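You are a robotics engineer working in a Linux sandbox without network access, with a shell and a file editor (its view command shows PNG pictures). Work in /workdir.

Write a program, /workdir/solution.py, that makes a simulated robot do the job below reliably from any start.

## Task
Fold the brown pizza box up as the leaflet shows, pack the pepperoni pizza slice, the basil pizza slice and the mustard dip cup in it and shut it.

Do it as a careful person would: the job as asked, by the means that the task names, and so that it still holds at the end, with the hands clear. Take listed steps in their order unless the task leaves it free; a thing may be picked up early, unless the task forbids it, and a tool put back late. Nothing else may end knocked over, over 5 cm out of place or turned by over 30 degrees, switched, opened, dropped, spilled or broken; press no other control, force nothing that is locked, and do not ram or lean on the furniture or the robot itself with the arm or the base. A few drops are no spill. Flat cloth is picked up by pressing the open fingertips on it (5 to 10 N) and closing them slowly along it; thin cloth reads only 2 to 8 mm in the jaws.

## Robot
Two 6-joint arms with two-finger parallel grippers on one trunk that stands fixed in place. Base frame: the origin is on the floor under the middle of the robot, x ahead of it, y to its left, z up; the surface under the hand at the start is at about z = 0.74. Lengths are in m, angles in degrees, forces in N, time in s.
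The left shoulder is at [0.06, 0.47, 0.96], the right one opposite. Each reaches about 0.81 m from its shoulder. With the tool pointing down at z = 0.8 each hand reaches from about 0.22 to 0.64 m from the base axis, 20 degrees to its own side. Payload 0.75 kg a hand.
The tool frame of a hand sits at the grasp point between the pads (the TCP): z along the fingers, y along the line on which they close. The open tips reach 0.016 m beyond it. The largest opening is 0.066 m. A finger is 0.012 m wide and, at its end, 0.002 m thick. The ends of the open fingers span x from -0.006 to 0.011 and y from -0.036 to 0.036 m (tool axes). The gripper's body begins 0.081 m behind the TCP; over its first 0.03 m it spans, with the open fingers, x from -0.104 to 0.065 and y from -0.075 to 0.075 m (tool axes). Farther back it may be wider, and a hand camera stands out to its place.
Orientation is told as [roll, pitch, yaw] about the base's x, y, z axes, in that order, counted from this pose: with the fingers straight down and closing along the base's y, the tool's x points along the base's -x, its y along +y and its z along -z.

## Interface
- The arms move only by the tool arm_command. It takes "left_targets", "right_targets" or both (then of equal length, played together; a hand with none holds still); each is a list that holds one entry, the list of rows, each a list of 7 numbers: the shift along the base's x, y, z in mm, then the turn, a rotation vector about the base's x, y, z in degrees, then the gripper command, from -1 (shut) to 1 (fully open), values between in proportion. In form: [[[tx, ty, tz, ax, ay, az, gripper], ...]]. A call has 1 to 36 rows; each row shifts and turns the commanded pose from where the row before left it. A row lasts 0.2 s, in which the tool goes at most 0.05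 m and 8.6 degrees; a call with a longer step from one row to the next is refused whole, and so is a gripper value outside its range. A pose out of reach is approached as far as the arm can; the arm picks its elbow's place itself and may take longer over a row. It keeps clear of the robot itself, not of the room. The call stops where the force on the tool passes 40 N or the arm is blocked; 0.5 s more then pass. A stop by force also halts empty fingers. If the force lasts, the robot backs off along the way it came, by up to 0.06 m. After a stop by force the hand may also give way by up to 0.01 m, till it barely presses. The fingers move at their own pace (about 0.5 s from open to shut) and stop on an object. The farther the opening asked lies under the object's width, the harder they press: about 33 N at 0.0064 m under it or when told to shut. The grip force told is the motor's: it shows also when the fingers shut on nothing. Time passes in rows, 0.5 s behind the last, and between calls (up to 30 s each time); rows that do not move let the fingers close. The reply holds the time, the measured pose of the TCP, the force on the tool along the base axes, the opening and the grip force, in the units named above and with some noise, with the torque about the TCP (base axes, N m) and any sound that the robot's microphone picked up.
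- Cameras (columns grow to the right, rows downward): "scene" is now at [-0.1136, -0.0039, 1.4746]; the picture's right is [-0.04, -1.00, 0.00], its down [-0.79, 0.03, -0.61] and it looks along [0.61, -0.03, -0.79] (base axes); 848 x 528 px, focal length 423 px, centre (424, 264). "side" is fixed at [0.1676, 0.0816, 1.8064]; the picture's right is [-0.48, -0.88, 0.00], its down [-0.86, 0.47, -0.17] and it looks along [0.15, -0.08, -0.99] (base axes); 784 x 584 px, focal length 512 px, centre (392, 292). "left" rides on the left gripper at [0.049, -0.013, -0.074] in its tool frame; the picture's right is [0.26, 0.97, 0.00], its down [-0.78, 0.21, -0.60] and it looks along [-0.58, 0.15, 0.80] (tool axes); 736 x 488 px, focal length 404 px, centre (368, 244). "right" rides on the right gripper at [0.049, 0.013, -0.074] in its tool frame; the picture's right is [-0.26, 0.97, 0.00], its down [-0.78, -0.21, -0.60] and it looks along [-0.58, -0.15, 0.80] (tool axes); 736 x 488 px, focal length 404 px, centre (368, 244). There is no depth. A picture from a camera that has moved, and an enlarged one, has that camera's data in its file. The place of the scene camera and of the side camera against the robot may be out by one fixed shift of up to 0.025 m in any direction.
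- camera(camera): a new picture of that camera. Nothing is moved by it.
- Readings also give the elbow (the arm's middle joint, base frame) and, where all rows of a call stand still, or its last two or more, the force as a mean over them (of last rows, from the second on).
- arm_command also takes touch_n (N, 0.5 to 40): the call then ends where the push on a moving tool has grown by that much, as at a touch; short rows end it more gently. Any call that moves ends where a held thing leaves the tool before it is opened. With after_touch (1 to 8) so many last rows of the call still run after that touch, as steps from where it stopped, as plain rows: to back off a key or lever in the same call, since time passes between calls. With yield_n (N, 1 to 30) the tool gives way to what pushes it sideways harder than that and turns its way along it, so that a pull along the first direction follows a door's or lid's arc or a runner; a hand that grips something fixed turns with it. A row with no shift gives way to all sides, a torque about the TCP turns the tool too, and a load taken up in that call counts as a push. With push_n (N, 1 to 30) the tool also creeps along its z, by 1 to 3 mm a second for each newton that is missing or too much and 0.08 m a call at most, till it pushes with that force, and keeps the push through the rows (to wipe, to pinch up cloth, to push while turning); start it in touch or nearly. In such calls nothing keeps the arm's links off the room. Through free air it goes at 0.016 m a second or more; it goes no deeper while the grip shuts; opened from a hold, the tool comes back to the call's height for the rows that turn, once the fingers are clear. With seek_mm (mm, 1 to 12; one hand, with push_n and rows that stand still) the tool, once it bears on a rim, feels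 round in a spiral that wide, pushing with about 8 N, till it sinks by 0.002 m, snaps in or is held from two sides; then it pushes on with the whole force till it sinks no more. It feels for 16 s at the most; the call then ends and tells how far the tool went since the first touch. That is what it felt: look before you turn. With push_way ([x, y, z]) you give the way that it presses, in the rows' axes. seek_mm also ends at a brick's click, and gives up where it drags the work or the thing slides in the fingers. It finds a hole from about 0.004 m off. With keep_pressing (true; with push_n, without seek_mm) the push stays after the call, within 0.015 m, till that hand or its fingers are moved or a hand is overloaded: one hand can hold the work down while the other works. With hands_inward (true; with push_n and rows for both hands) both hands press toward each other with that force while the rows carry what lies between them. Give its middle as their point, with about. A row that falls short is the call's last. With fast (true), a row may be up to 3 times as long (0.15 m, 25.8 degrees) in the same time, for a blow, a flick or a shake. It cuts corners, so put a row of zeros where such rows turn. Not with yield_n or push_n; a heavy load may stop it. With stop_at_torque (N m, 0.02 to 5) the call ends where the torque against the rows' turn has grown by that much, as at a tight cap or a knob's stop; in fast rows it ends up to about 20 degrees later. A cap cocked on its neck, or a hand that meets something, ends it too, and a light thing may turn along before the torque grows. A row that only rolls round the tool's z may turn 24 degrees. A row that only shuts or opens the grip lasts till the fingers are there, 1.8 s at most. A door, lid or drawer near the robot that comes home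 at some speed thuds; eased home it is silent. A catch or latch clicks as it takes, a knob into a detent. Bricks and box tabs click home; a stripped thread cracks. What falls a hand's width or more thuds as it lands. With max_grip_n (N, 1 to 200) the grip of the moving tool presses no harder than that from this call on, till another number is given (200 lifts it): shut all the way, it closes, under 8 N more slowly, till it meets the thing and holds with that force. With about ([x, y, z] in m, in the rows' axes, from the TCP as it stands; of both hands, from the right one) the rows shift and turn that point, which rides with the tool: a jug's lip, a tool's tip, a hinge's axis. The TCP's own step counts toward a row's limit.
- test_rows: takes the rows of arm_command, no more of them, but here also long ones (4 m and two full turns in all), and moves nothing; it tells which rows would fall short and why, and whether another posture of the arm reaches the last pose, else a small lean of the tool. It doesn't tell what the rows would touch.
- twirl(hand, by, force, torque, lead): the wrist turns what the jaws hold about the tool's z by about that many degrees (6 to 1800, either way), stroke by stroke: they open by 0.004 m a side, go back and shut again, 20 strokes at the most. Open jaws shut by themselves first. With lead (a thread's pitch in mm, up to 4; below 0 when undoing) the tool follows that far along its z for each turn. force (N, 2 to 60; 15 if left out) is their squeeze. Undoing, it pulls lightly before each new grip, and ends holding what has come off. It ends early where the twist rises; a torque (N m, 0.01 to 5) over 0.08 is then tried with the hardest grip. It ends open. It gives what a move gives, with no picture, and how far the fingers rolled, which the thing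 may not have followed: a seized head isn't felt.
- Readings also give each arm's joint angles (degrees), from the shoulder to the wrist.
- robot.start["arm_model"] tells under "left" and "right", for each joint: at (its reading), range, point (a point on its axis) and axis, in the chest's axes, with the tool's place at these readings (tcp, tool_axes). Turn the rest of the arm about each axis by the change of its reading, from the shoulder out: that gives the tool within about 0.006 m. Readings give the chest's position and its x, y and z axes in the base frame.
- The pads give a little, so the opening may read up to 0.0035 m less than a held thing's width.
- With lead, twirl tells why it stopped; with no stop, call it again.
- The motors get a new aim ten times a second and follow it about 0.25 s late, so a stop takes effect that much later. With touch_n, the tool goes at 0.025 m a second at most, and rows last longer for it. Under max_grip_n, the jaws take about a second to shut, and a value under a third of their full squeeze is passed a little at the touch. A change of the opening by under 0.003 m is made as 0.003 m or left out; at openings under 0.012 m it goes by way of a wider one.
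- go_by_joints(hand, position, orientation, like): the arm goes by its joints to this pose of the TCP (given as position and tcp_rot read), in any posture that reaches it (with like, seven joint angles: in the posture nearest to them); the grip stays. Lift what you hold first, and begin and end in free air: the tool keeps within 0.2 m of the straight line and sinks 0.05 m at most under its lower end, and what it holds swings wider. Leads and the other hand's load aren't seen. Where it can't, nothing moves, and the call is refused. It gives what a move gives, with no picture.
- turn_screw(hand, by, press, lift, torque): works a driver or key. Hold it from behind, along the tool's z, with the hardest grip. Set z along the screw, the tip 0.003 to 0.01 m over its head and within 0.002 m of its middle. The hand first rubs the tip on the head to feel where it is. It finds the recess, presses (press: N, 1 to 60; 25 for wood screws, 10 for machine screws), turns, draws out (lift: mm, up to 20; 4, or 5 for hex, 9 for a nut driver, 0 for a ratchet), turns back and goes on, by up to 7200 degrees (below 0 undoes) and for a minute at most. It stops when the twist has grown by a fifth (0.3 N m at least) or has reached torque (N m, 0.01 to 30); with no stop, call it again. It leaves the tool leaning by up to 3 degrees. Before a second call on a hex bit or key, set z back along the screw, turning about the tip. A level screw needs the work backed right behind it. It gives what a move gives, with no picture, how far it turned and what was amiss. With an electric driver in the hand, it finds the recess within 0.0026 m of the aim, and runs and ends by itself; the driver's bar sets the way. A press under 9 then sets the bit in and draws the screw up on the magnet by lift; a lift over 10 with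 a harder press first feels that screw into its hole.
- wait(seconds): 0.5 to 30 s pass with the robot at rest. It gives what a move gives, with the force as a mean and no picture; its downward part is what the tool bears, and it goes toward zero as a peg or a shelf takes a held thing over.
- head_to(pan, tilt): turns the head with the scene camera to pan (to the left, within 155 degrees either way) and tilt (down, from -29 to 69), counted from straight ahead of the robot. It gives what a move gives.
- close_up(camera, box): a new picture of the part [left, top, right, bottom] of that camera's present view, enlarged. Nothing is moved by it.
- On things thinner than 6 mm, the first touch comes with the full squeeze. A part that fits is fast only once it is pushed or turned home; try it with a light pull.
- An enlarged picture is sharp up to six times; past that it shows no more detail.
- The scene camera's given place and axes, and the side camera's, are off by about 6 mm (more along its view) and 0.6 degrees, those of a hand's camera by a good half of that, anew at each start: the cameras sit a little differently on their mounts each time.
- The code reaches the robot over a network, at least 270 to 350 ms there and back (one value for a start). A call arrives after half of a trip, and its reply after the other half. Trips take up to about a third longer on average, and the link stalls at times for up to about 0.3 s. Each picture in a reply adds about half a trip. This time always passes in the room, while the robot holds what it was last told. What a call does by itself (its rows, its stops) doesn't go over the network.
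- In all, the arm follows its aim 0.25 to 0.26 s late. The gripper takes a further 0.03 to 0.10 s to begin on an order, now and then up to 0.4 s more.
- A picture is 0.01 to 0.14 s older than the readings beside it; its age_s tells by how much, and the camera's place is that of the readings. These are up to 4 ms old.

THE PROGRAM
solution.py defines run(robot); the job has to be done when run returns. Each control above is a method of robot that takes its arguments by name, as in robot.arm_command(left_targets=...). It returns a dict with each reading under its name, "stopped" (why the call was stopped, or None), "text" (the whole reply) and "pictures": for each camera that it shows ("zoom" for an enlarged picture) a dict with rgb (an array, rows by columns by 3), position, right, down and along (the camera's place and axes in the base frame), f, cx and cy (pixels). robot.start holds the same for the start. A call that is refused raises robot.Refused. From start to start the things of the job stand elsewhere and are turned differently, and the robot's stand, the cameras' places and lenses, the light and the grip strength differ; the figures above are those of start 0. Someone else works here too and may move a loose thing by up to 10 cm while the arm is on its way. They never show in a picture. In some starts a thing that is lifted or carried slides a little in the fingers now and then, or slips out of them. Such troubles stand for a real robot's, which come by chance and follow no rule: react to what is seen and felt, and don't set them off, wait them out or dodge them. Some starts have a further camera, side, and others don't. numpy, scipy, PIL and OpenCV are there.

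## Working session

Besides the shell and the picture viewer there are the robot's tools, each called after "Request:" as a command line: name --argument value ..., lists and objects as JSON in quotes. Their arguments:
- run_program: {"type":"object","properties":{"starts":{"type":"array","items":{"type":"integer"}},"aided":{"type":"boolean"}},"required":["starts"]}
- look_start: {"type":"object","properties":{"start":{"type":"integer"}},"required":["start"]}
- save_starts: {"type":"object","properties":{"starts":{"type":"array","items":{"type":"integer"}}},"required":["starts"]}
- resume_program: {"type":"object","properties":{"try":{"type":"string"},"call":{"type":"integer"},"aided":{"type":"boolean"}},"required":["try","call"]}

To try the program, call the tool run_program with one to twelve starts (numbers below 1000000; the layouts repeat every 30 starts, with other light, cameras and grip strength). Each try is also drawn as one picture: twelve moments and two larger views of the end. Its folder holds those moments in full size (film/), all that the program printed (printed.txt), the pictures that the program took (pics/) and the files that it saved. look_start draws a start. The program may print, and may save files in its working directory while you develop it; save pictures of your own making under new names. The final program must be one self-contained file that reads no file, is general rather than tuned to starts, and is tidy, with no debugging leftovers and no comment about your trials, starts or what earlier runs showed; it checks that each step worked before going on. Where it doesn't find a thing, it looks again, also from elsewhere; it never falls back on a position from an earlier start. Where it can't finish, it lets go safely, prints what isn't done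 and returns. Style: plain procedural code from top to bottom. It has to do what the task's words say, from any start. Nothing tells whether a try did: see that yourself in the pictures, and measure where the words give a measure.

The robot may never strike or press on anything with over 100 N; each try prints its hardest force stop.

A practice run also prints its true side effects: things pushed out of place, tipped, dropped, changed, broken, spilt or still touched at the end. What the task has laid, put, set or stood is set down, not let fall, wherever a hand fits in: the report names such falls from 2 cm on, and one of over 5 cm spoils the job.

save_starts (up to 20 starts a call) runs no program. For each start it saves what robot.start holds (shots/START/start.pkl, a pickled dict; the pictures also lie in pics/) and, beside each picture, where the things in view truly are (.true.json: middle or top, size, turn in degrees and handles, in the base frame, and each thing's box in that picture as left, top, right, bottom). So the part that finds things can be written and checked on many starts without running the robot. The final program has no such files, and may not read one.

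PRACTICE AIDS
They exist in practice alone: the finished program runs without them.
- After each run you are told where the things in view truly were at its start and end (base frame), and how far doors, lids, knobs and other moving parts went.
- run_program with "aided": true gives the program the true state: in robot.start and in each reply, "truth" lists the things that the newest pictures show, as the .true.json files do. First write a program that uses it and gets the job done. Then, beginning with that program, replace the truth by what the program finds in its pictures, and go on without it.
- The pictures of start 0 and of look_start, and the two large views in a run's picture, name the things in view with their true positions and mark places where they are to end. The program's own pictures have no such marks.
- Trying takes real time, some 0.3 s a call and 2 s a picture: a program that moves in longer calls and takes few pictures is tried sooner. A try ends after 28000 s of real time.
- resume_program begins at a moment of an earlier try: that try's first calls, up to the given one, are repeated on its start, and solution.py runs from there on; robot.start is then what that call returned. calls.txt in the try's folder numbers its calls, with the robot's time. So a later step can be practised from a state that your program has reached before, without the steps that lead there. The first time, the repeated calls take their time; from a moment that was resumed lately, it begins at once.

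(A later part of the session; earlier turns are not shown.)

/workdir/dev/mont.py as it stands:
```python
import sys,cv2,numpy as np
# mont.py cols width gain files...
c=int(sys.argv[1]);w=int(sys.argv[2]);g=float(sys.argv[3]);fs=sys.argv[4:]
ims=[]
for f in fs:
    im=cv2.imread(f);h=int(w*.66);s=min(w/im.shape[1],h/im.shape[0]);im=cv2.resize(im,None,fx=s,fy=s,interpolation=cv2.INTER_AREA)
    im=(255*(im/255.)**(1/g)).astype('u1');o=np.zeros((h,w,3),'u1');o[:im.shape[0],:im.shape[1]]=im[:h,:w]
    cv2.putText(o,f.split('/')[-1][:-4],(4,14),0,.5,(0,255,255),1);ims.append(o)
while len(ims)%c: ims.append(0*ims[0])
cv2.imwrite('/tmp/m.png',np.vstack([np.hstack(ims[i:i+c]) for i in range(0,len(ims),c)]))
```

View /workdir/runs/101_start28/film.png

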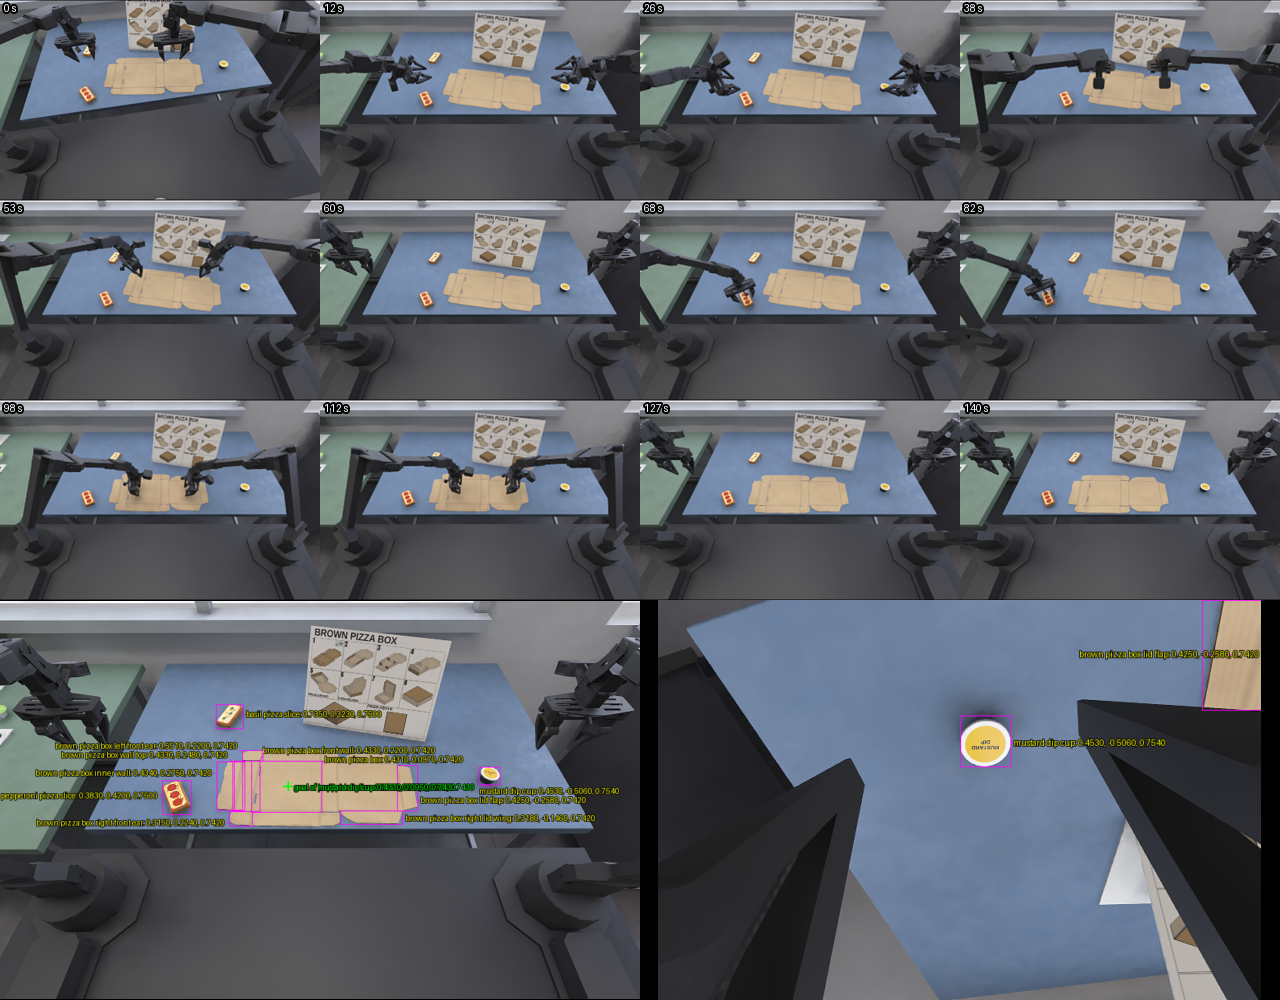

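```bash
cd /workdir && cat src/b_vision.py | sed -n 1,140p; cat dev/ld.py; ls shots | head -100 | tr '\n' ' '
```

```text
# ---------------------------------------------------------------- the card

def card_panels():
    """For each panel of the flat blank: its parent, hinge point, outward direction and outline."""
    def whole(*half):
        return [*half, *[(-x, y) for x, y in half[::-1]]]

    panels = {
        'floor': (None, (0, 0), X, whole((94, -99), (94, 99))),
        'front wall': ('floor', (0, 99), Y, whole((95.3, 99), (95.3, 147))),
        'wall top': ('front wall', (0, 147), Y, whole((91, 147), (91, 153.7))),
        'inner wall': ('wall top', (0, 153.7), Y,
                       whole((91, 153.7), (88.5, 199.7), (69, 199.7), (67, 203), (37, 203), (35, 199.7))),
        'back wall': ('floor', (0, -99), -Y, whole((94, -147), (94, -99))),
        'lid': ('back wall', (0, -147), -Y, whole((90, -335), (90, -147))),
        'flap': ('lid', (0, -335), -Y, whole((73, -374.5), (84.5, -335))),
    }
    for name, s in (('near', -1), ('far', 1)):
        for part, parent, hinge, out, corners in (
                ('side', 'floor', (94, 0), s * X, [(94, -96), (142, -96), (142, 96), (94, 96)]),
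                ('front ear', name + ' side', (0, 95.5), Y,
                 [(97.3, 96), (140, 96), (140, 135.5), (130, 155.5), (97.3, 155.5)]),
                ('back ear', name + ' side', (0, -95.5), -Y,
                 [(97.3, -151), (130, -151), (140, -131.5), (140, -96), (97.3, -96)]),
                ('wing', 'lid', (89.5, 0), s * X, [(90, -328), (129, -313), (129, -197), (120, -180),
                                                   (110, -167), (103, -160), (96, -155.5), (90, -154)])):
            panels[f'{name} {part}'] = (parent, (s * hinge[0], hinge[1]), out, [(s * x, y) for x, y in corners[::s]])
    return panels


def edge_points(corners):
    """Points round a panel's outline on both its faces, and their outward normals."""
    corners = np.c_[corners, np.zeros(len(corners))]
    points, normals = [], []
    for a, b in zip(corners, np.roll(corners, -1, 0)):
        count = int(length(b - a) / 6) + 1
        points += [a + (b - a) * t for t in np.arange(count) / count]
        normals += [np.zeros(3)] + [np.cross(unit(b - a), Z)] * (count - 1)
    return np.array([points, points + 3 * Z]), np.array(normals)


PANELS = card_panels()
EDGES = {name: edge_points(panel[3]) for name, panel in PANELS.items()}


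def folded(folds):
    """Each panel's rotation and shift in the box frame at these fold angles."""
    frames = {None: (np.eye(3), np.zeros(3))}
    for name, (parent, hinge, out, _) in PANELS.items():
        rotation, shift = frames[parent]
        fold, hinge = turn(np.array([out[1], -out[0], 0]), folds.get(name, 0)), np.array([*hinge, 1.5])
        frames[name] = rotation @ fold, shift + rotation @ (hinge - fold @ hinge)
    return frames


def card_points(folds, outward=0):
    """Each panel's edge points in the box frame, moved outward by so much."""
    frames = folded(folds)
    return [(points + outward * normals) @ frames[name][0].T + frames[name][1]
            for name, (points, normals) in EDGES.items()]


# ---------------------------------------------------------------- pictures

def colour_cast(warmth):
    """The warmth half-way between the two peaks that card and table make in a picture."""
    counts, edges = np.histogram(warmth, 100, (-0.5, 0.5))
    counts = np.convolve(counts, np.hanning(7), 'same')
    return edges[17 + np.argmax(counts[:-33] * counts[33:])]


def unclipped(rgb):
    """The picture with overexposed red and blue carried on from the trend of the other two colours."""
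    trend = 2 * rgb[..., 1:2] - rgb[..., ::-1]
    return np.where(rgb > 248, np.maximum(rgb, trend), rgb)


def picture(camera, reply):
    """The reply's picture with its camera's pose and its warmth: card is warm, the table cold."""
    shot = next(iter(reply['pictures'].values()))
    rgb = unclipped(cv2.GaussianBlur(shot['rgb'].astype(np.float32), (0, 0), 0.9))
    warmth = (rgb[..., 0] - rgb[..., 2]) / (rgb[..., 0] + rgb[..., 2] + 10)
    cast = S['casts'].setdefault(camera, colour_cast(warmth))
    return dict(rgb=rgb, warmth=warmth - cast, at=np.array(shot['position']) * 1000, f=shot['f'],
                centre=np.array([shot['cx'], shot['cy']]) - 0.5,
                axes=to_matrix(to_vector(np.array([shot['right'], shot['down'], shot['along']]).T)))


def project(view, points):
    d = (points - view['at']) @ view['axes']
    return view['f'] * d[..., :2] / np.maximum(d[..., 2:], 20) + view['centre']


def sample(image, pixels):
    return map_coordinates(image, [pixels[..., 1], pixels[..., 0]], order=1)


def silhouette(outlines, shape):
    mask = np.zeros(shape, np.uint8)
    for pixels in outlines:
        cv2.fillConvexPoly(mask, cv2.convexHull(np.round(pixels.reshape(-1, 2) * 8).astype(np.int32)), 1, shift=3)
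    return mask


def match_outline(view, place, folds, reach):
    """Pair the card's predicted silhouette with card-to-table edges within reach pixels of it."""
    outlines = [project(view, place(points)) for points in card_points(folds)]
    pixels = np.concatenate(outlines, 1)
    outside = project(view, place(np.concatenate(card_points(folds, 1), 1))) - pixels
    along = np.concatenate([np.roll(o, -1, 1) - o for o in outlines], 1)[0]
    normals = along[:, ::-1] * [1, -1] / (1e-9 + np.linalg.norm(along, axis=1))[:, None]
    outward = (normals * outside[0]).sum(1)
    normals *= np.sign(outward)[:, None]
    faces = (((pixels[1] - pixels[0]) * normals).sum(1) > 0).astype(int)
    pixels = pixels[faces, np.arange(len(faces))]
    mask = silhouette(outlines, view['warmth'].shape)
    usable = (outward != 0) & (sample(mask, pixels + 3 * normals) + sample(mask, pixels + 6 * normals) == 0)
    offsets = np.arange(-reach - 4, reach + 4.1, 0.5)
    profile = sample(view['warmth'], pixels[:, None] + offsets[:, None] * normals[:, None])
    drop = (profile[:, 6:-10] - profile[:, 10:-6]) * (profile[:, :-16] > WARM) * (profile[:, 16:] < COLD)
    weight = np.maximum(drop - 0.7 * drop.max(1, keepdims=True), 0) + 1e-12
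    weight *= np.abs(np.arange(drop.shape[1]) - drop.argmax(1)[:, None]) < 5
    targets = pixels + normals * (weight @ offsets[8:-8] / weight.sum(1))[:, None]
    found = np.flatnonzero(usable & (drop.max(1) > 0.05))
    return (faces[found], found), targets[found], normals[found]


def fit_card(view, doubt, hinges=(), reaches=(16, 10, 6, 4, 3)):
    """Fit the card's model to its outline in a view.

    The unknowns are a shift and a turn of the box frame and a change of each named fold; doubt is
    how large each may be. Returns them, their information matrix and how many edge points agree.
    """
    def model(x):
        axes = to_matrix(x[3:6]) @ box_axes(S['yaw'])
        folds = dict(S['folds'], **{name: S['folds'][name] + a for name, a in zip(hinges, x[6:])})
        return lambda points: S['origin'] + x[:3] + points @ axes.T, folds

    def misses(x):
        place, folds = model(x)
# offline access to a run: load(run,start) -> log; state(i) restores S as it was at call i and returns the view
import sys,pickle,glob,os,copy,numpy as np
open('/tmp/sol.py','w').write(''.join(open(f).read() for f in sorted(glob.glob('/workdir/src/[a-w]_*.py'))));sys.path.insert(0,'/tmp')
import sol
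from sol import *
np.set_printoptions(suppress=True,precision=2,linewidth=200)
G={}
def load(run,start):
    d=glob.glob(f'/workdir/runs/{int(run):03d}_start{start}')[0];D=pickle.load(open(d+'/log.pkl','rb'));L=D['log']
    fs=[f for f in sorted(glob.glob(d+'/pics/*.png'),key=lambda f:int(os.path.basename(f).split('_')[0])) if '/000_' not in f];idx=[i for i,l in enumerate(L) if l['pics'] and i]
    G.update(d=d,D=D,L=L,F=dict(zip(idx,fs[-len(idx):])));return D
def reply(i):
    l=G['L'][i];c=next(iter(l['pics']));return dict(l['r'],pictures={c:dict(l['pics'][c],rgb=cv2.imread(G['F'][i])[...,::-1])})
def state(i):
    l=G['L'][i];S.clear();S.update(loose=(),bent=set());S.update(copy.deepcopy(l['S']));S['reply']=[m['r'] for m in G['L'][:i+1] if 'left_position' in m['r']][-1]
    if 'scene' in S: S['scene']['warmth']=np.zeros(S['scene']['warmth'])
    v=picture(l['k']['camera'],reply(i))
    if l['k']['camera']=='scene' and 'scene' in S: v.update(at=S['scene']['at'],axes=S['scene']['axes'])
    return v
def truth(i):
    T={}
    for l in G['L'][:i+1]:
        for t in l['r'].get('truth',[]): T[''.join(w[0] for w in t['name'].replace('brown pizza box','').split()) or 'box']=t
    return T
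def overlay(v,fn=None):
    o=np.ascontiguousarray(v['rgb'][...,::-1]).astype('u1')
    for p in card_points(S['folds']): cv2.polylines(o,[np.round(project(v,to_world(p[1]))*8).astype('i4')],True,(0,255,0),1,16,3)
    if fn: cv2.imwrite(fn,o)
    return o
0 1 10 11 12 120 121 122 123 124 125 126 127 128 129 13 130 131 132 133 134 135 136 137 138 14 15 150 151 152 153 154 155 156 157 158 159 16 160 161 162 163 164 165 166 167 168 169 17 18 180 181 182 183 184 185 186 187 188 189 19 190 191 192 193 194 195 196 197 198 199 2 210 211 212 213 214 215 216 217 218 219 220 221 222 223 224 225 226 227 228 229 3 4 5 6 7 8 9 95 
```

```bash
cd /workdir && python dev/mont.py 2 800 1 runs/101_start28/pics/044_zoom.png runs/101_start28/pics/045_zoom.png runs/101_start28/pics/093_zoom.png runs/101_start28/pics/096_zoom.png; cat runs/101_start28/pics/093_zoom.json; cat src/c_setup.py
```

```text
{"position": [-0.1173, 0.0001, 1.4703], "right": [0.0008, -1.0, 0.0], "down": [-0.8197, -0.0007, -0.5727], "along": [0.5727, 0.0005, -0.8197], "f": 1062.9, "cx": 954.6, "cy": 317.9, "age_s": 0.104}# ---------------------------------------------------------------- finding the blank, calibrating on it

# Left hand's viewpoints (the right's are mirrored): x, y, height, lean towards x and y, roll.
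VIEWPOINTS = [(350, 290, 210, -30, 45, 120), (350, 170, 130, 30, 45, 0), (380, 130, 130, 30, 15, -30),
              (290, 330, 210, -30, 30, -60), (320, 250, 130, -30, -15, -60), (410, 170, 170, -30, -15, -180),
              (440, 210, 90, 30, 45, -150), (320, 330, 90, 30, 45, -90), (400, 170, 150, 0, 20, -45)]
# Doubt about an arm's joint zeros, its base's place, and its camera's place and tilt on the hand.
ARM_DOUBT = np.array([1, 1, 1, 2.5, 2.5, 2.5] + [2.5] * 6 + [0.3] * 3)
FIXED = 1e-3


def parked(hand):
    return base_pose([340, 500 * SIGN[hand], 990], -Z, Y, gap=OPEN)


def park(*hands):
    move({hand: parked(hand) for hand in hands}, free=True, pace=45)


def scene_view(points=None):
    """A picture from the head: all of it, or enlarged round these points of the base frame."""
    if points is None:
        view = picture('scene', S['robot'].camera(camera='scene'))
    else:
        pixels, size = project(S['scene'], points), np.array(S['scene']['warmth'].shape[::-1])
        box = np.r_[np.clip(pixels.min(0) - 12, 0, size - 30), np.clip(pixels.max(0) + 12, 30, size)]
        view = picture('scene', S['robot'].close_up(camera='scene', box=[int(b) for b in box]))
    if 'scene' in S:
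        view.update(at=S['scene']['at'], axes=S['scene']['axes'])
    return view


def card_view():
    return scene_view(to_world(np.concatenate(card_points(S['folds']), 1)[0]))


def align_head():
    """Correct the head camera's pose so that the flat blank shows where it is known to lie."""
    view = card_view()
    x, _, count = fit_card(view, [40] * 3 + [1, 1, 3], reaches=(60, 40, 25, 15, 8, 5, 4, 3))
    back = to_matrix(x[3:]).T
    S['scene'].update(at=S['origin'] + back @ (view['at'] - S['origin'] - x[:3]), axes=back @ view['axes'])
    return count > 130


def find_blank():
    """Find the flat blank, and which way round it lies, from the head."""
    for tilt in (55, 50, 62):
        S['reply'] = S['robot'].head_to(pan=0, tilt=tilt)
        S.pop('scene', None)
        S['scene'] = scene_view()
        results = []
        for S['mirror'] in (1, -1):
            results.append((*search_card(S['scene'], range(-60, 61, 2)), S['mirror']))
        _, S['origin'], S['yaw'], S['mirror'] = max(results, key=lambda result: result[0])
        if align_head():
            S['front hand'], S['lid hand'] = HANDS[::S['mirror']]
            return
    raise LookupError('the flat box was not found')


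def true_camera(hand, q, at, axes, errors):
    """Where a hand's camera really is, given its read pose and the arm's errors."""
    tcp, tool = forward(hand, q)[:2]
    real_tcp, real_tool = forward(hand, q + errors[:6])[:2]
    return (real_tcp + errors[6:9] + real_tool @ ((at - tcp) @ tool + errors[9:12]),
            real_tool @ to_matrix(errors[12:]) @ tool.T @ axes)


def hand_view(hand):
    """A picture from a hand, with its camera's true pose and, under read, the pose that the robot tells."""
    view = picture(hand, S['robot'].camera(camera=hand))
    read = hand, read_joints(hand), view['at'], view['axes']
    at, axes = true_camera(*read, S[hand]['errors'])
    return dict(view, at=at, axes=axes, read=read)


def sight_blank(hand):
    """The blank's pose in the frame of a hand's camera, and how well that is known."""
    view = hand_view(hand)
    x, information, count = fit_card(view, [25] * 3 + [5] * 3, reaches=(60, 40, 25, 15, 8, 5, 4, 3))
    spread = np.linalg.inv(information) + np.diag([0.4] * 3 + [0.08] * 3) ** 2
    return dict(read=view['read'], assumed=view['axes'], count=count, weight=np.linalg.inv(np.linalg.cholesky(spread)),
                origin=(S['origin'] + x[:3] - view['at']) @ view['axes'],
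                turn=view['axes'].T @ to_matrix(x[3:]) @ turn(Z, S['yaw']))


def fit_arms(sightings):
    """Fit both arms' errors and the blank's pose to the sightings. Returns each one's misfit."""
    def misses(x):
        errors, parts = dict(left=x[:15], right=x[15:30]), []
        for s in sightings:
            at, axes = true_camera(*s['read'], errors[s['read'][0]])
            shift = s['assumed'] @ ((np.r_[x[30:32], TABLE_Z] - at) @ axes - s['origin'])
            twist = s['assumed'] @ to_vector(axes.T @ turn(Z, x[32]) @ s['turn'].T)
            parts.append(s['weight'] @ np.r_[shift, twist])
        return np.r_[np.ravel(parts), x[:30] / np.tile(ARM_DOUBT, 2)]

    start = np.r_[S['left']['errors'], S['right']['errors'], S['origin'][:2], S['yaw']]
    fit = least_squares(misses, start, loss='soft_l1', f_scale=2.5, max_nfev=15, ftol=1e-4)
    S['origin'], S['yaw'] = np.r_[fit.x[30:32], TABLE_Z], fit.x[32]
    S['left']['errors'], S['right']['errors'] = fit.x[:15], fit.x[15:30]
    return np.linalg.norm(fit.fun[:-30].reshape(-1, 6), axis=1)


def calibrate():
    """Measure the arms' and the cameras' errors, with the flat blank as the target."""
    for _ in range(3):
        park(*HANDS)
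        find_blank()
        seen_at = S['origin'], S['yaw']
        dx, dy = np.clip(to_world(-86 * Y)[:2] - [410, 0], [-30, -50], [30, 50])
        sightings = []
        for number, (x, y, height, lean_x, lean_y, roll) in enumerate(VIEWPOINTS):
            move({hand: [base_pose([x + dx, s * y + dy, TABLE_Z + height], leaning(lean_x, s * lean_y),
                                   turn(Z, s * roll) @ Y), dict(rows=2)] for hand, s in SIGN.items()},
                 free=True, pace=45, spin=8.4)
            sightings += [sighting for sighting in map(sight_blank, HANDS) if sighting['count'] > 30]
            if number in (0, 1, 3):
                fit_arms(sightings)
        sound = (fit_arms(sightings) < 6).sum() >= 14
        park(*HANDS)
        measured_at, (S['origin'], S['yaw']) = (S['origin'], S['yaw']), seen_at
        x, _, count = fit_card(card_view(), [15, 15, FIXED, FIXED, FIXED, 4])
        S['origin'], S['yaw'] = measured_at
        if sound and count > 130 and length(x) < 1.5 and align_head():
            return
        for hand in HANDS:
            S[hand]['errors'] = np.zeros(15)
    raise LookupError('the cameras could not be calibrated on the flat box')


def find_table():
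    """The x of the table's near edge, or of the nearest part that the head sees, and the y of its two ends."""
    table = table_map(scene_view()) < COLD
    S['table edge'] = MAP_X[np.argmax(table[:, np.abs(MAP_Y[0]) < 600].mean(1) > 0.4), 0]
    across = table[(MAP_X[:, 0] > S['table edge']) & (MAP_X[:, 0] < 560)].mean(0) > 0.6
    S['table ends'] = MAP_Y[0, across][[0, -1]]
```

View /tmp/m.png

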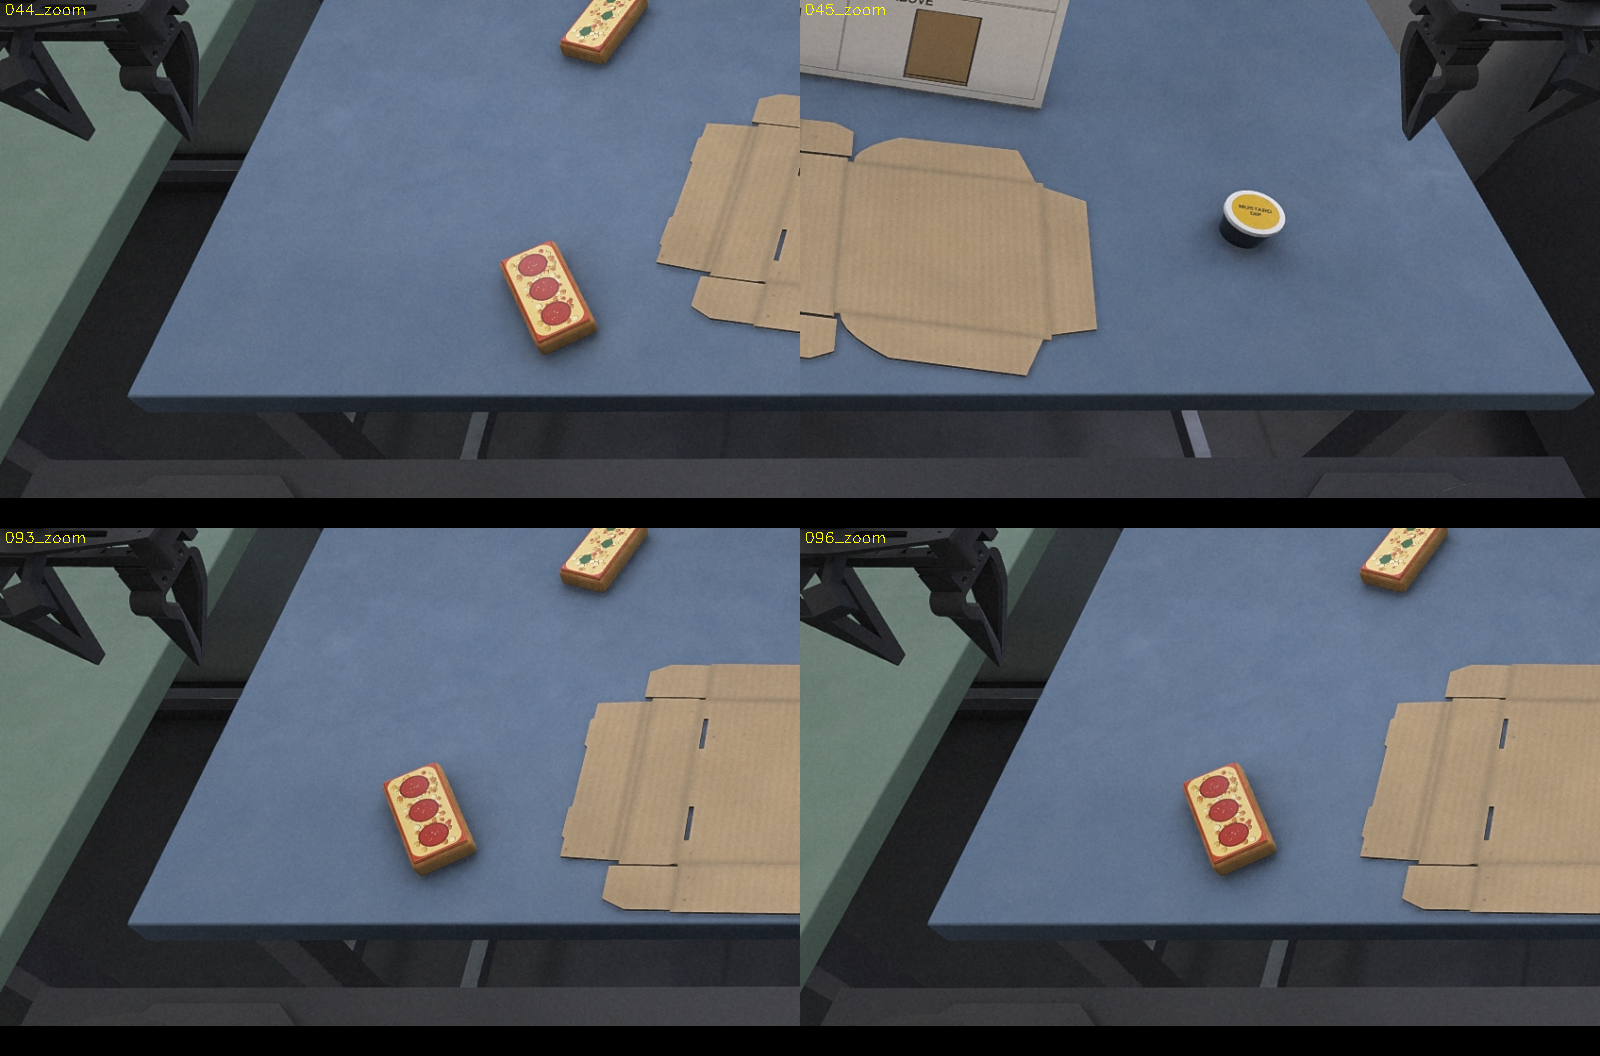

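```bash
cd /workdir && cat src/a_motion.py; cat src/h_run.py; grep -n "survey\|find_item\|look_round" src/*.py
```

```text
"""Fold a pizza box from its flat blank, pack two slices and a dip cup in it, and shut it.

Lengths are in mm, angles in degrees, forces in N. Hand poses are given in the box frame: its
origin is on the table under the middle of the box's floor, X points away from the robot, Y towards
the front wall and Z up. Where the lid lies to the robot's left this frame is a mirrored one, and
the two hands swap their roles.
"""
import cv2
import numpy as np
from scipy.ndimage import map_coordinates
from scipy.optimize import least_squares
from scipy.spatial.transform import Rotation

X, Y, Z = np.eye(3)
TABLE_Z = 740.0
HANDS = ('left', 'right')
SIGN = {'left': 1, 'right': -1}
JOINTS = [0, 1, 3, 4, 5, 6]
JOINT_FRICTION = np.array([0.08, 0.75, 0.48, 0.18, 0.27, 0.19])
JOINT_STIFFNESS = np.array([1100, 4200, 3800, 1000, 1400, 200])
OPEN = 66

S = {}


# ---------------------------------------------------------------- geometry

def sin(a):
    return np.sin(np.radians(a))


def cos(a):
    return np.cos(np.radians(a))


def angle(y, x):
    return np.degrees(np.arctan2(y, x))


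def length(v):
    return np.linalg.norm(v)


def unit(v):
    return np.asarray(v, float) / length(v)


def turn(axis, a):
    k = np.array([[0, -axis[2], axis[1]], [axis[2], 0, -axis[0]], [-axis[1], axis[0], 0]])
    return np.eye(3) + sin(a) * k + (1 - cos(a)) * k @ k


def to_vector(rotation):
    return Rotation.from_matrix(rotation).as_rotvec(degrees=True)


def to_matrix(vector):
    return Rotation.from_rotvec(vector, degrees=True).as_matrix()


def swung(start, towards, a):
    """The direction that lies a degrees from start towards a direction square to it."""
    return start * cos(a) + towards * sin(a)


def box_axes(yaw):
    return turn(Z, yaw) * [1, S['mirror'], 1]


def to_world(p):
    return S['origin'] + p @ box_axes(S['yaw']).T


def to_box(p):
    return (p - S['origin']) @ box_axes(S['yaw'])


# ---------------------------------------------------------------- arm model

def forward(hand, q):
    """TCP, tool axes, joint points and joint axes at the joint angles q."""
    zero, axes, points, tcp, tool = S[hand]['model']
    rotation, shift, places, ways = np.eye(3), np.zeros(3), [], []
    for axis, point, a in zip(axes, points, q - zero):
        places.append(rotation @ point + shift)
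        ways.append(rotation @ axis)
        step = turn(axis, a)
        shift = shift + rotation @ (point - step @ point)
        rotation = rotation @ step
    return rotation @ tcp + shift, rotation @ tool, np.array(places), np.array(ways)


def inverse(hand, position, axes, q):
    """The joint angles near q for a tool pose, and by how much they miss it."""
    q = np.array(q, float)
    for _ in range(30):
        tcp, tool, places, ways = forward(hand, q)
        error = np.r_[position - tcp, 3 * to_vector(axes @ tool.T)]
        if np.abs(error).max() < 0.02:
            break
        jacobian = np.r_[np.radians(np.cross(ways, tcp - places).T), 3 * ways.T]
        step = np.linalg.solve(jacobian.T @ jacobian + 0.02 * np.eye(6), jacobian.T @ error)
        q += step / max(1, np.abs(step).max() / 15)
    return q, np.abs(error).max()


def sag(hand, q):
    """How far each soft joint gives under the arm's own weight."""
    tcp, _, places, ways = forward(hand, q)
    links = np.array([places[2] - places[1], places[4] - places[2], tcp - places[4]])
    give = np.array([[0, 0, 0], [4.12, 0.39, 1.31], [0, 1.54, 0.51], [0, 0, 4.3], [0, 0, 0.86], [0, 0, 0]])
    return (np.cross(give @ links / 1000, -Z) * ways).sum(1)


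def read_pose(hand):
    reply = S['reply']
    axes = Rotation.from_euler('xyz', reply[hand + '_tcp_rot'], degrees=True).as_matrix()
    return np.array(reply[hand + '_position']) * 1000, axes * [-1, 1, -1]


def read_joints(hand):
    return inverse(hand, *read_pose(hand), np.array(S['reply'][hand + '_joint angles'])[JOINTS])[0]


def read_gap(hand):
    return S['reply'][hand + '_grip_width'] * 1000


def true_pose(hand, q):
    """Where the tool really is when the joints read q."""
    errors = S[hand]['errors']
    tcp, tool = forward(hand, q + errors[:6])[:2]
    return tcp + errors[6:9], tool


def true_joints(hand, position, axes, q):
    errors = S[hand]['errors']
    q, miss = inverse(hand, position - errors[6:9], axes, q + errors[:6])
    return q - errors[:6], miss


def tip_offset(finger, gap):
    """The end of finger +1 or -1, or with 0 the point between them, in the tool frame."""
    return np.array([2.5, finger * (gap / 2 + 1), 16])


def tip(hand):
    """The measured place of the working fingertip in the box frame."""
    tcp, tool = true_pose(hand, read_joints(hand))
    return to_box(tcp + tool @ tip_offset(S[hand]['finger'], read_gap(hand)))


# ---------------------------------------------------------------- motion

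def command_pose(hand):
    """The command at which the soft arm comes to its planned joints and presses with its planned force."""
    arm = S[hand]
    tcp, tool, places, ways = forward(hand, arm['q'])
    load = np.cross(ways, tcp + tool @ tip_offset(arm['finger'], arm['gap']) - places) @ arm['force']
    return forward(hand, arm['q'] - sag(hand, arm['q']) + arm['slack'] + load / JOINT_STIFFNESS)[:2]


def resync(hand):
    """Plan on from where an unloaded hand has really got to."""
    S[hand].update(q=read_joints(hand), force=np.zeros(3))
    S[hand]['command'] = command_pose(hand)


def connect(robot):
    S.clear()
    S.update(robot=robot, reply=robot.start, origin=TABLE_Z * Z, yaw=0.0, mirror=1, holder=None, load=None, items={},
             casts={}, folds=dict.fromkeys(PANELS, 0.0), loose=(), bent=set(), clicks=0, locked=False)
    chest = np.array([0, 0, 960.0])
    for hand in HANDS:
        m = robot.start['arm_model'][hand]
        model = (np.array(m['at'])[JOINTS], [unit(m['axis'][j]) for j in JOINTS],
                 np.array(m['point'])[JOINTS] * 1000 + chest, np.array(m['tcp']) * 1000 + chest,
                 to_matrix(to_vector(np.array(m['tool_axes']).T)))
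        S[hand] = dict(model=model, errors=np.zeros(15), gap=OPEN, finger=0, slack=np.zeros(6))
        resync(hand)


def pose(p, along, across, **more):
    """A waypoint: a fingertip's place, the way the fingers point and the line on which they close.

    More keys: finger (the one meant; 0 for their middle), gap, force (what the tip presses with),
    rows (the least number of rows) and pace (mm a row). A waypoint without a place may have shift.
    """
    z = unit(along)
    y = unit(across - z * (z @ across))
    return dict(p=np.array(p, float), axes=np.c_[np.cross(y, z), y, z], **more)


def base_pose(p, along, across, **more):
    """Like pose, but with the place and the directions given in the base frame."""
    axes = box_axes(S['yaw'])
    return pose(to_box(np.array(p, float)), along @ axes, across @ axes * S['mirror'], **more)


def leaning(x, y):
    """The fingers' direction when the hand's body leans by these angles towards X and Y."""
    return unit([-sin(x) / cos(x), -sin(y) / cos(y), -1])


def placed(waypoint, p, **more):
    return dict(waypoint, p=np.array(p, float), **more)


def shifted(waypoint, shift, **more):
    return dict(waypoint, p=waypoint['p'] + shift, **more)


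def aim(hand, waypoint):
    """A waypoint's tip, tool axes and finger in the base frame, and the joint angles for it."""
    place = to_world(waypoint['p'])
    axes = box_axes(S['yaw']) @ waypoint['axes'] * [1, S['mirror'], 1]
    finger = waypoint.get('finger', 0) * S['mirror']
    tcp = place - axes @ tip_offset(finger, waypoint.get('gap', S[hand]['gap']))
    bearing = angle(470 - SIGN[hand] * tcp[1], tcp[0] - 60)
    q, miss = true_joints(hand, tcp, axes, np.array([bearing, 25, 85, 0, 70, bearing]))
    q[5] = (q[5] + 180) % 360 - 180
    return place, axes, finger, q, miss


def plan(hand, waypoints, pace, spin):
    """The commands and jaw gaps, one for each row, that take a hand through the waypoints."""
    arm, commands = S[hand], []
    for waypoint in waypoints:
        q0, gap0, force0 = arm['q'], arm['gap'], arm['force']
        gap = waypoint.get('gap', gap0)
        force = box_axes(S['yaw']) @ waypoint.get('force', np.zeros(3))
        tcp, axes0 = true_pose(hand, q0)
        if 'p' in waypoint:
            end, axes, arm['finger'], q1, _ = aim(hand, waypoint)
        else:
            shift = box_axes(S['yaw']) @ waypoint.get('shift', np.zeros(3))
            end, axes, q1 = tcp + axes0 @ tip_offset(arm['finger'], gap) + shift, axes0, q0
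        start = tcp + axes0 @ tip_offset(arm['finger'], gap0)
        twist, wrist = to_vector(axes @ axes0.T), np.abs(q1 - q0)[3:].max()
        by_joints = wrist > 40
        count = max(waypoint.get('rows', 1), length(end - start) / waypoint.get('pace', pace),
                    max(length(twist), by_joints * wrist) / spin)
        for t in np.linspace(0, 1, int(np.ceil(count)) + 1)[1:]:
            tool = to_matrix(twist * t) @ axes0
            if by_joints and t < 1:
                tool = true_pose(hand, q0 + (q1 - q0) * t)[1]
            arm['gap'], arm['force'] = gap0 + (gap - gap0) * t, force0 + (force - force0) * t
            tcp = start + (end - start) * t - tool @ tip_offset(arm['finger'], arm['gap'])
            q = true_joints(hand, tcp, tool, arm['q'])[0]
            arm['slack'] = np.clip(arm['slack'] + 20 * (q - arm['q']), -JOINT_FRICTION, JOINT_FRICTION)
            arm['q'] = q
            commands.append((*command_pose(hand), arm['gap']))
    return commands


def send(commands, first, options):
    """Send as many commands as one call takes. Returns the number of the command for each row."""
    rows, numbers = {hand: [] for hand in commands}, []
    for i in range(first, len(next(iter(commands.values())))):
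        steps = {hand: np.r_[c[i][0] - S[hand]['command'][0], to_vector(c[i][1] @ S[hand]['command'][1].T)]
                 for hand, c in commands.items()}
        parts = 1 + int(max(max(length(s[:3]) / 49, length(s[3:]) / 8.5) for s in steps.values()))
        if len(numbers) + parts > 36:
            break
        for hand, step in steps.items():
            rows[hand] += [[*(step / parts).tolist(), float(np.clip(commands[hand][i][2] / 33 - 1, -1, 1))]] * parts
            S[hand]['command'] = commands[hand][i][:2]
        numbers += [i] * parts
    S['reply'] = S['robot'].arm_command(**{hand + '_targets': [r] for hand, r in rows.items()}, **options)
    S['clicks'] += S['reply']['text'].count('click')
    return numbers


def move(paths, free=False, pace=35, spin=7, **options):
    """Move hands through their waypoints together. With free, they end in free air.

    The move goes on where card slips from the fingers, and once where a hand that holds the box down is jolted
    or has stopped pressing.
    """
    commands = {hand: plan(hand, [path] if isinstance(path, dict) else path, pace, spin)
                for hand, path in paths.items()}
    count, done, holder = max(map(len, commands.values())), 0, S['holder'] and S['holder'][0]
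    commands = {hand: c + c[-1:] * (count - len(c)) for hand, c in commands.items()}
    while done < count:
        numbers = send(commands, done, options)
        done, stopped = numbers[-1] + 1, S['reply']['stopped']
        if holder and not stopped and S['reply'][holder + '_ft_force'][2] < 5:
            stopped = f'in row {len(numbers)} ({holder} hand): the force has fallen away'
        if not stopped:
            continue
        for hand in HANDS:
            if hand not in commands and S[hand]['force'].any():
                commands[hand] = [(*S[hand]['command'], S[hand]['gap'])] * count
        planned = {hand: dict(q=S[hand]['q'], force=S[hand]['force']) for hand in commands}
        for hand in HANDS:
            S[hand]['slack'] = np.zeros(6)
            resync(hand)
        if f'({holder} hand): the force' in stopped:
            holder = None
        elif 'left the tool' not in stopped:
            for hand in HANDS:
                S[hand]['gap'] = read_gap(hand)
            raise RuntimeError('the arm was stopped: ' + stopped)
        for hand in commands:
            S[hand].update(planned[hand])
        done = numbers[int(stopped.split('row ')[1].split()[0].strip(':')) - 1]
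    if free:
        for hand in paths:
            resync(hand)


def pause(seconds):
    S['reply'] = S['robot'].wait(seconds=seconds)


# ---------------------------------------------------------------- the job

def look_about():
    """Find the blank, the table's edges and the items."""
    calibrate()
    find_table()
    survey()
    return True


def make_room():
    """Lay the blank square before the robot, and the items on the front hand's side of it."""
    bring(station('near')[0], 100)
    for name in ITEMS:
        if find_item(name)['centre'][1] * S['mirror'] > 0:
            clear_away(name, work_area())
    for name in ITEMS:
        fetch(name, work_area())
    return True


STEPS = [
    ('find the blank and the items', look_about),
    ('make room for the folding', make_room),
    *[(f'fold the {side} side wall', fold_side, side) for side in ('near', 'far')],
    *[(f'fold the {side} {end} ear', fold_ear, side, end) for end in ('front', 'back') for side in ('far', 'near')],
    ('fold and lock the front wall', fold_front),
    ('raise the back wall', fold_back),
    *[(f'fold the {side} wing of the lid', fold_wing, side) for side in ('far', 'near')],
    ('fold the flap of the lid', fold_flap),
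    ('pack the slices and the cup', pack_items),
    ('shut the box', shut),
]


def run(robot):
    connect(robot)
    for number, (_, step, *arguments) in enumerate(STEPS):
        try:
            if not any(try_to(step, *arguments) for _ in range(5)):
                raise LookupError('a step failed every time')
        except (LookupError, ValueError) as trouble:
            free_hands()
            print(f'Giving up, as {trouble}. Not done:', '; '.join(name for name, *_ in STEPS[number:]))
            return
    print('The box is folded, packed and shut.')


src/d_items.py:55:def look_round(centre, half):
src/d_items.py:60:def survey():
src/d_items.py:63:        S['items'].update(look_round(np.array([470, y, TABLE_Z]), 260))
src/d_items.py:66:def find_item(name):
src/d_items.py:72:            survey()
src/d_items.py:73:        found = look_round(S['items'][name]['centre'], 130) if name in S['items'] else {}
src/d_items.py:131:        item = find_item(name)
src/d_items.py:210:        centre = find_item(name)['centre']
src/d_items.py:222:        y = find_item(name)['centre'][1] * S['mirror']
src/g_pack.py:9:    found = look_round(S['origin'], 150)
src/g_pack.py:19:    inside = np.abs(to_box(find_item(name)['centre'])).max() < 100
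src/h_run.py:7:    survey()
src/h_run.py:15:        if find_item(name)['centre'][1] * S['mirror'] > 0:
```

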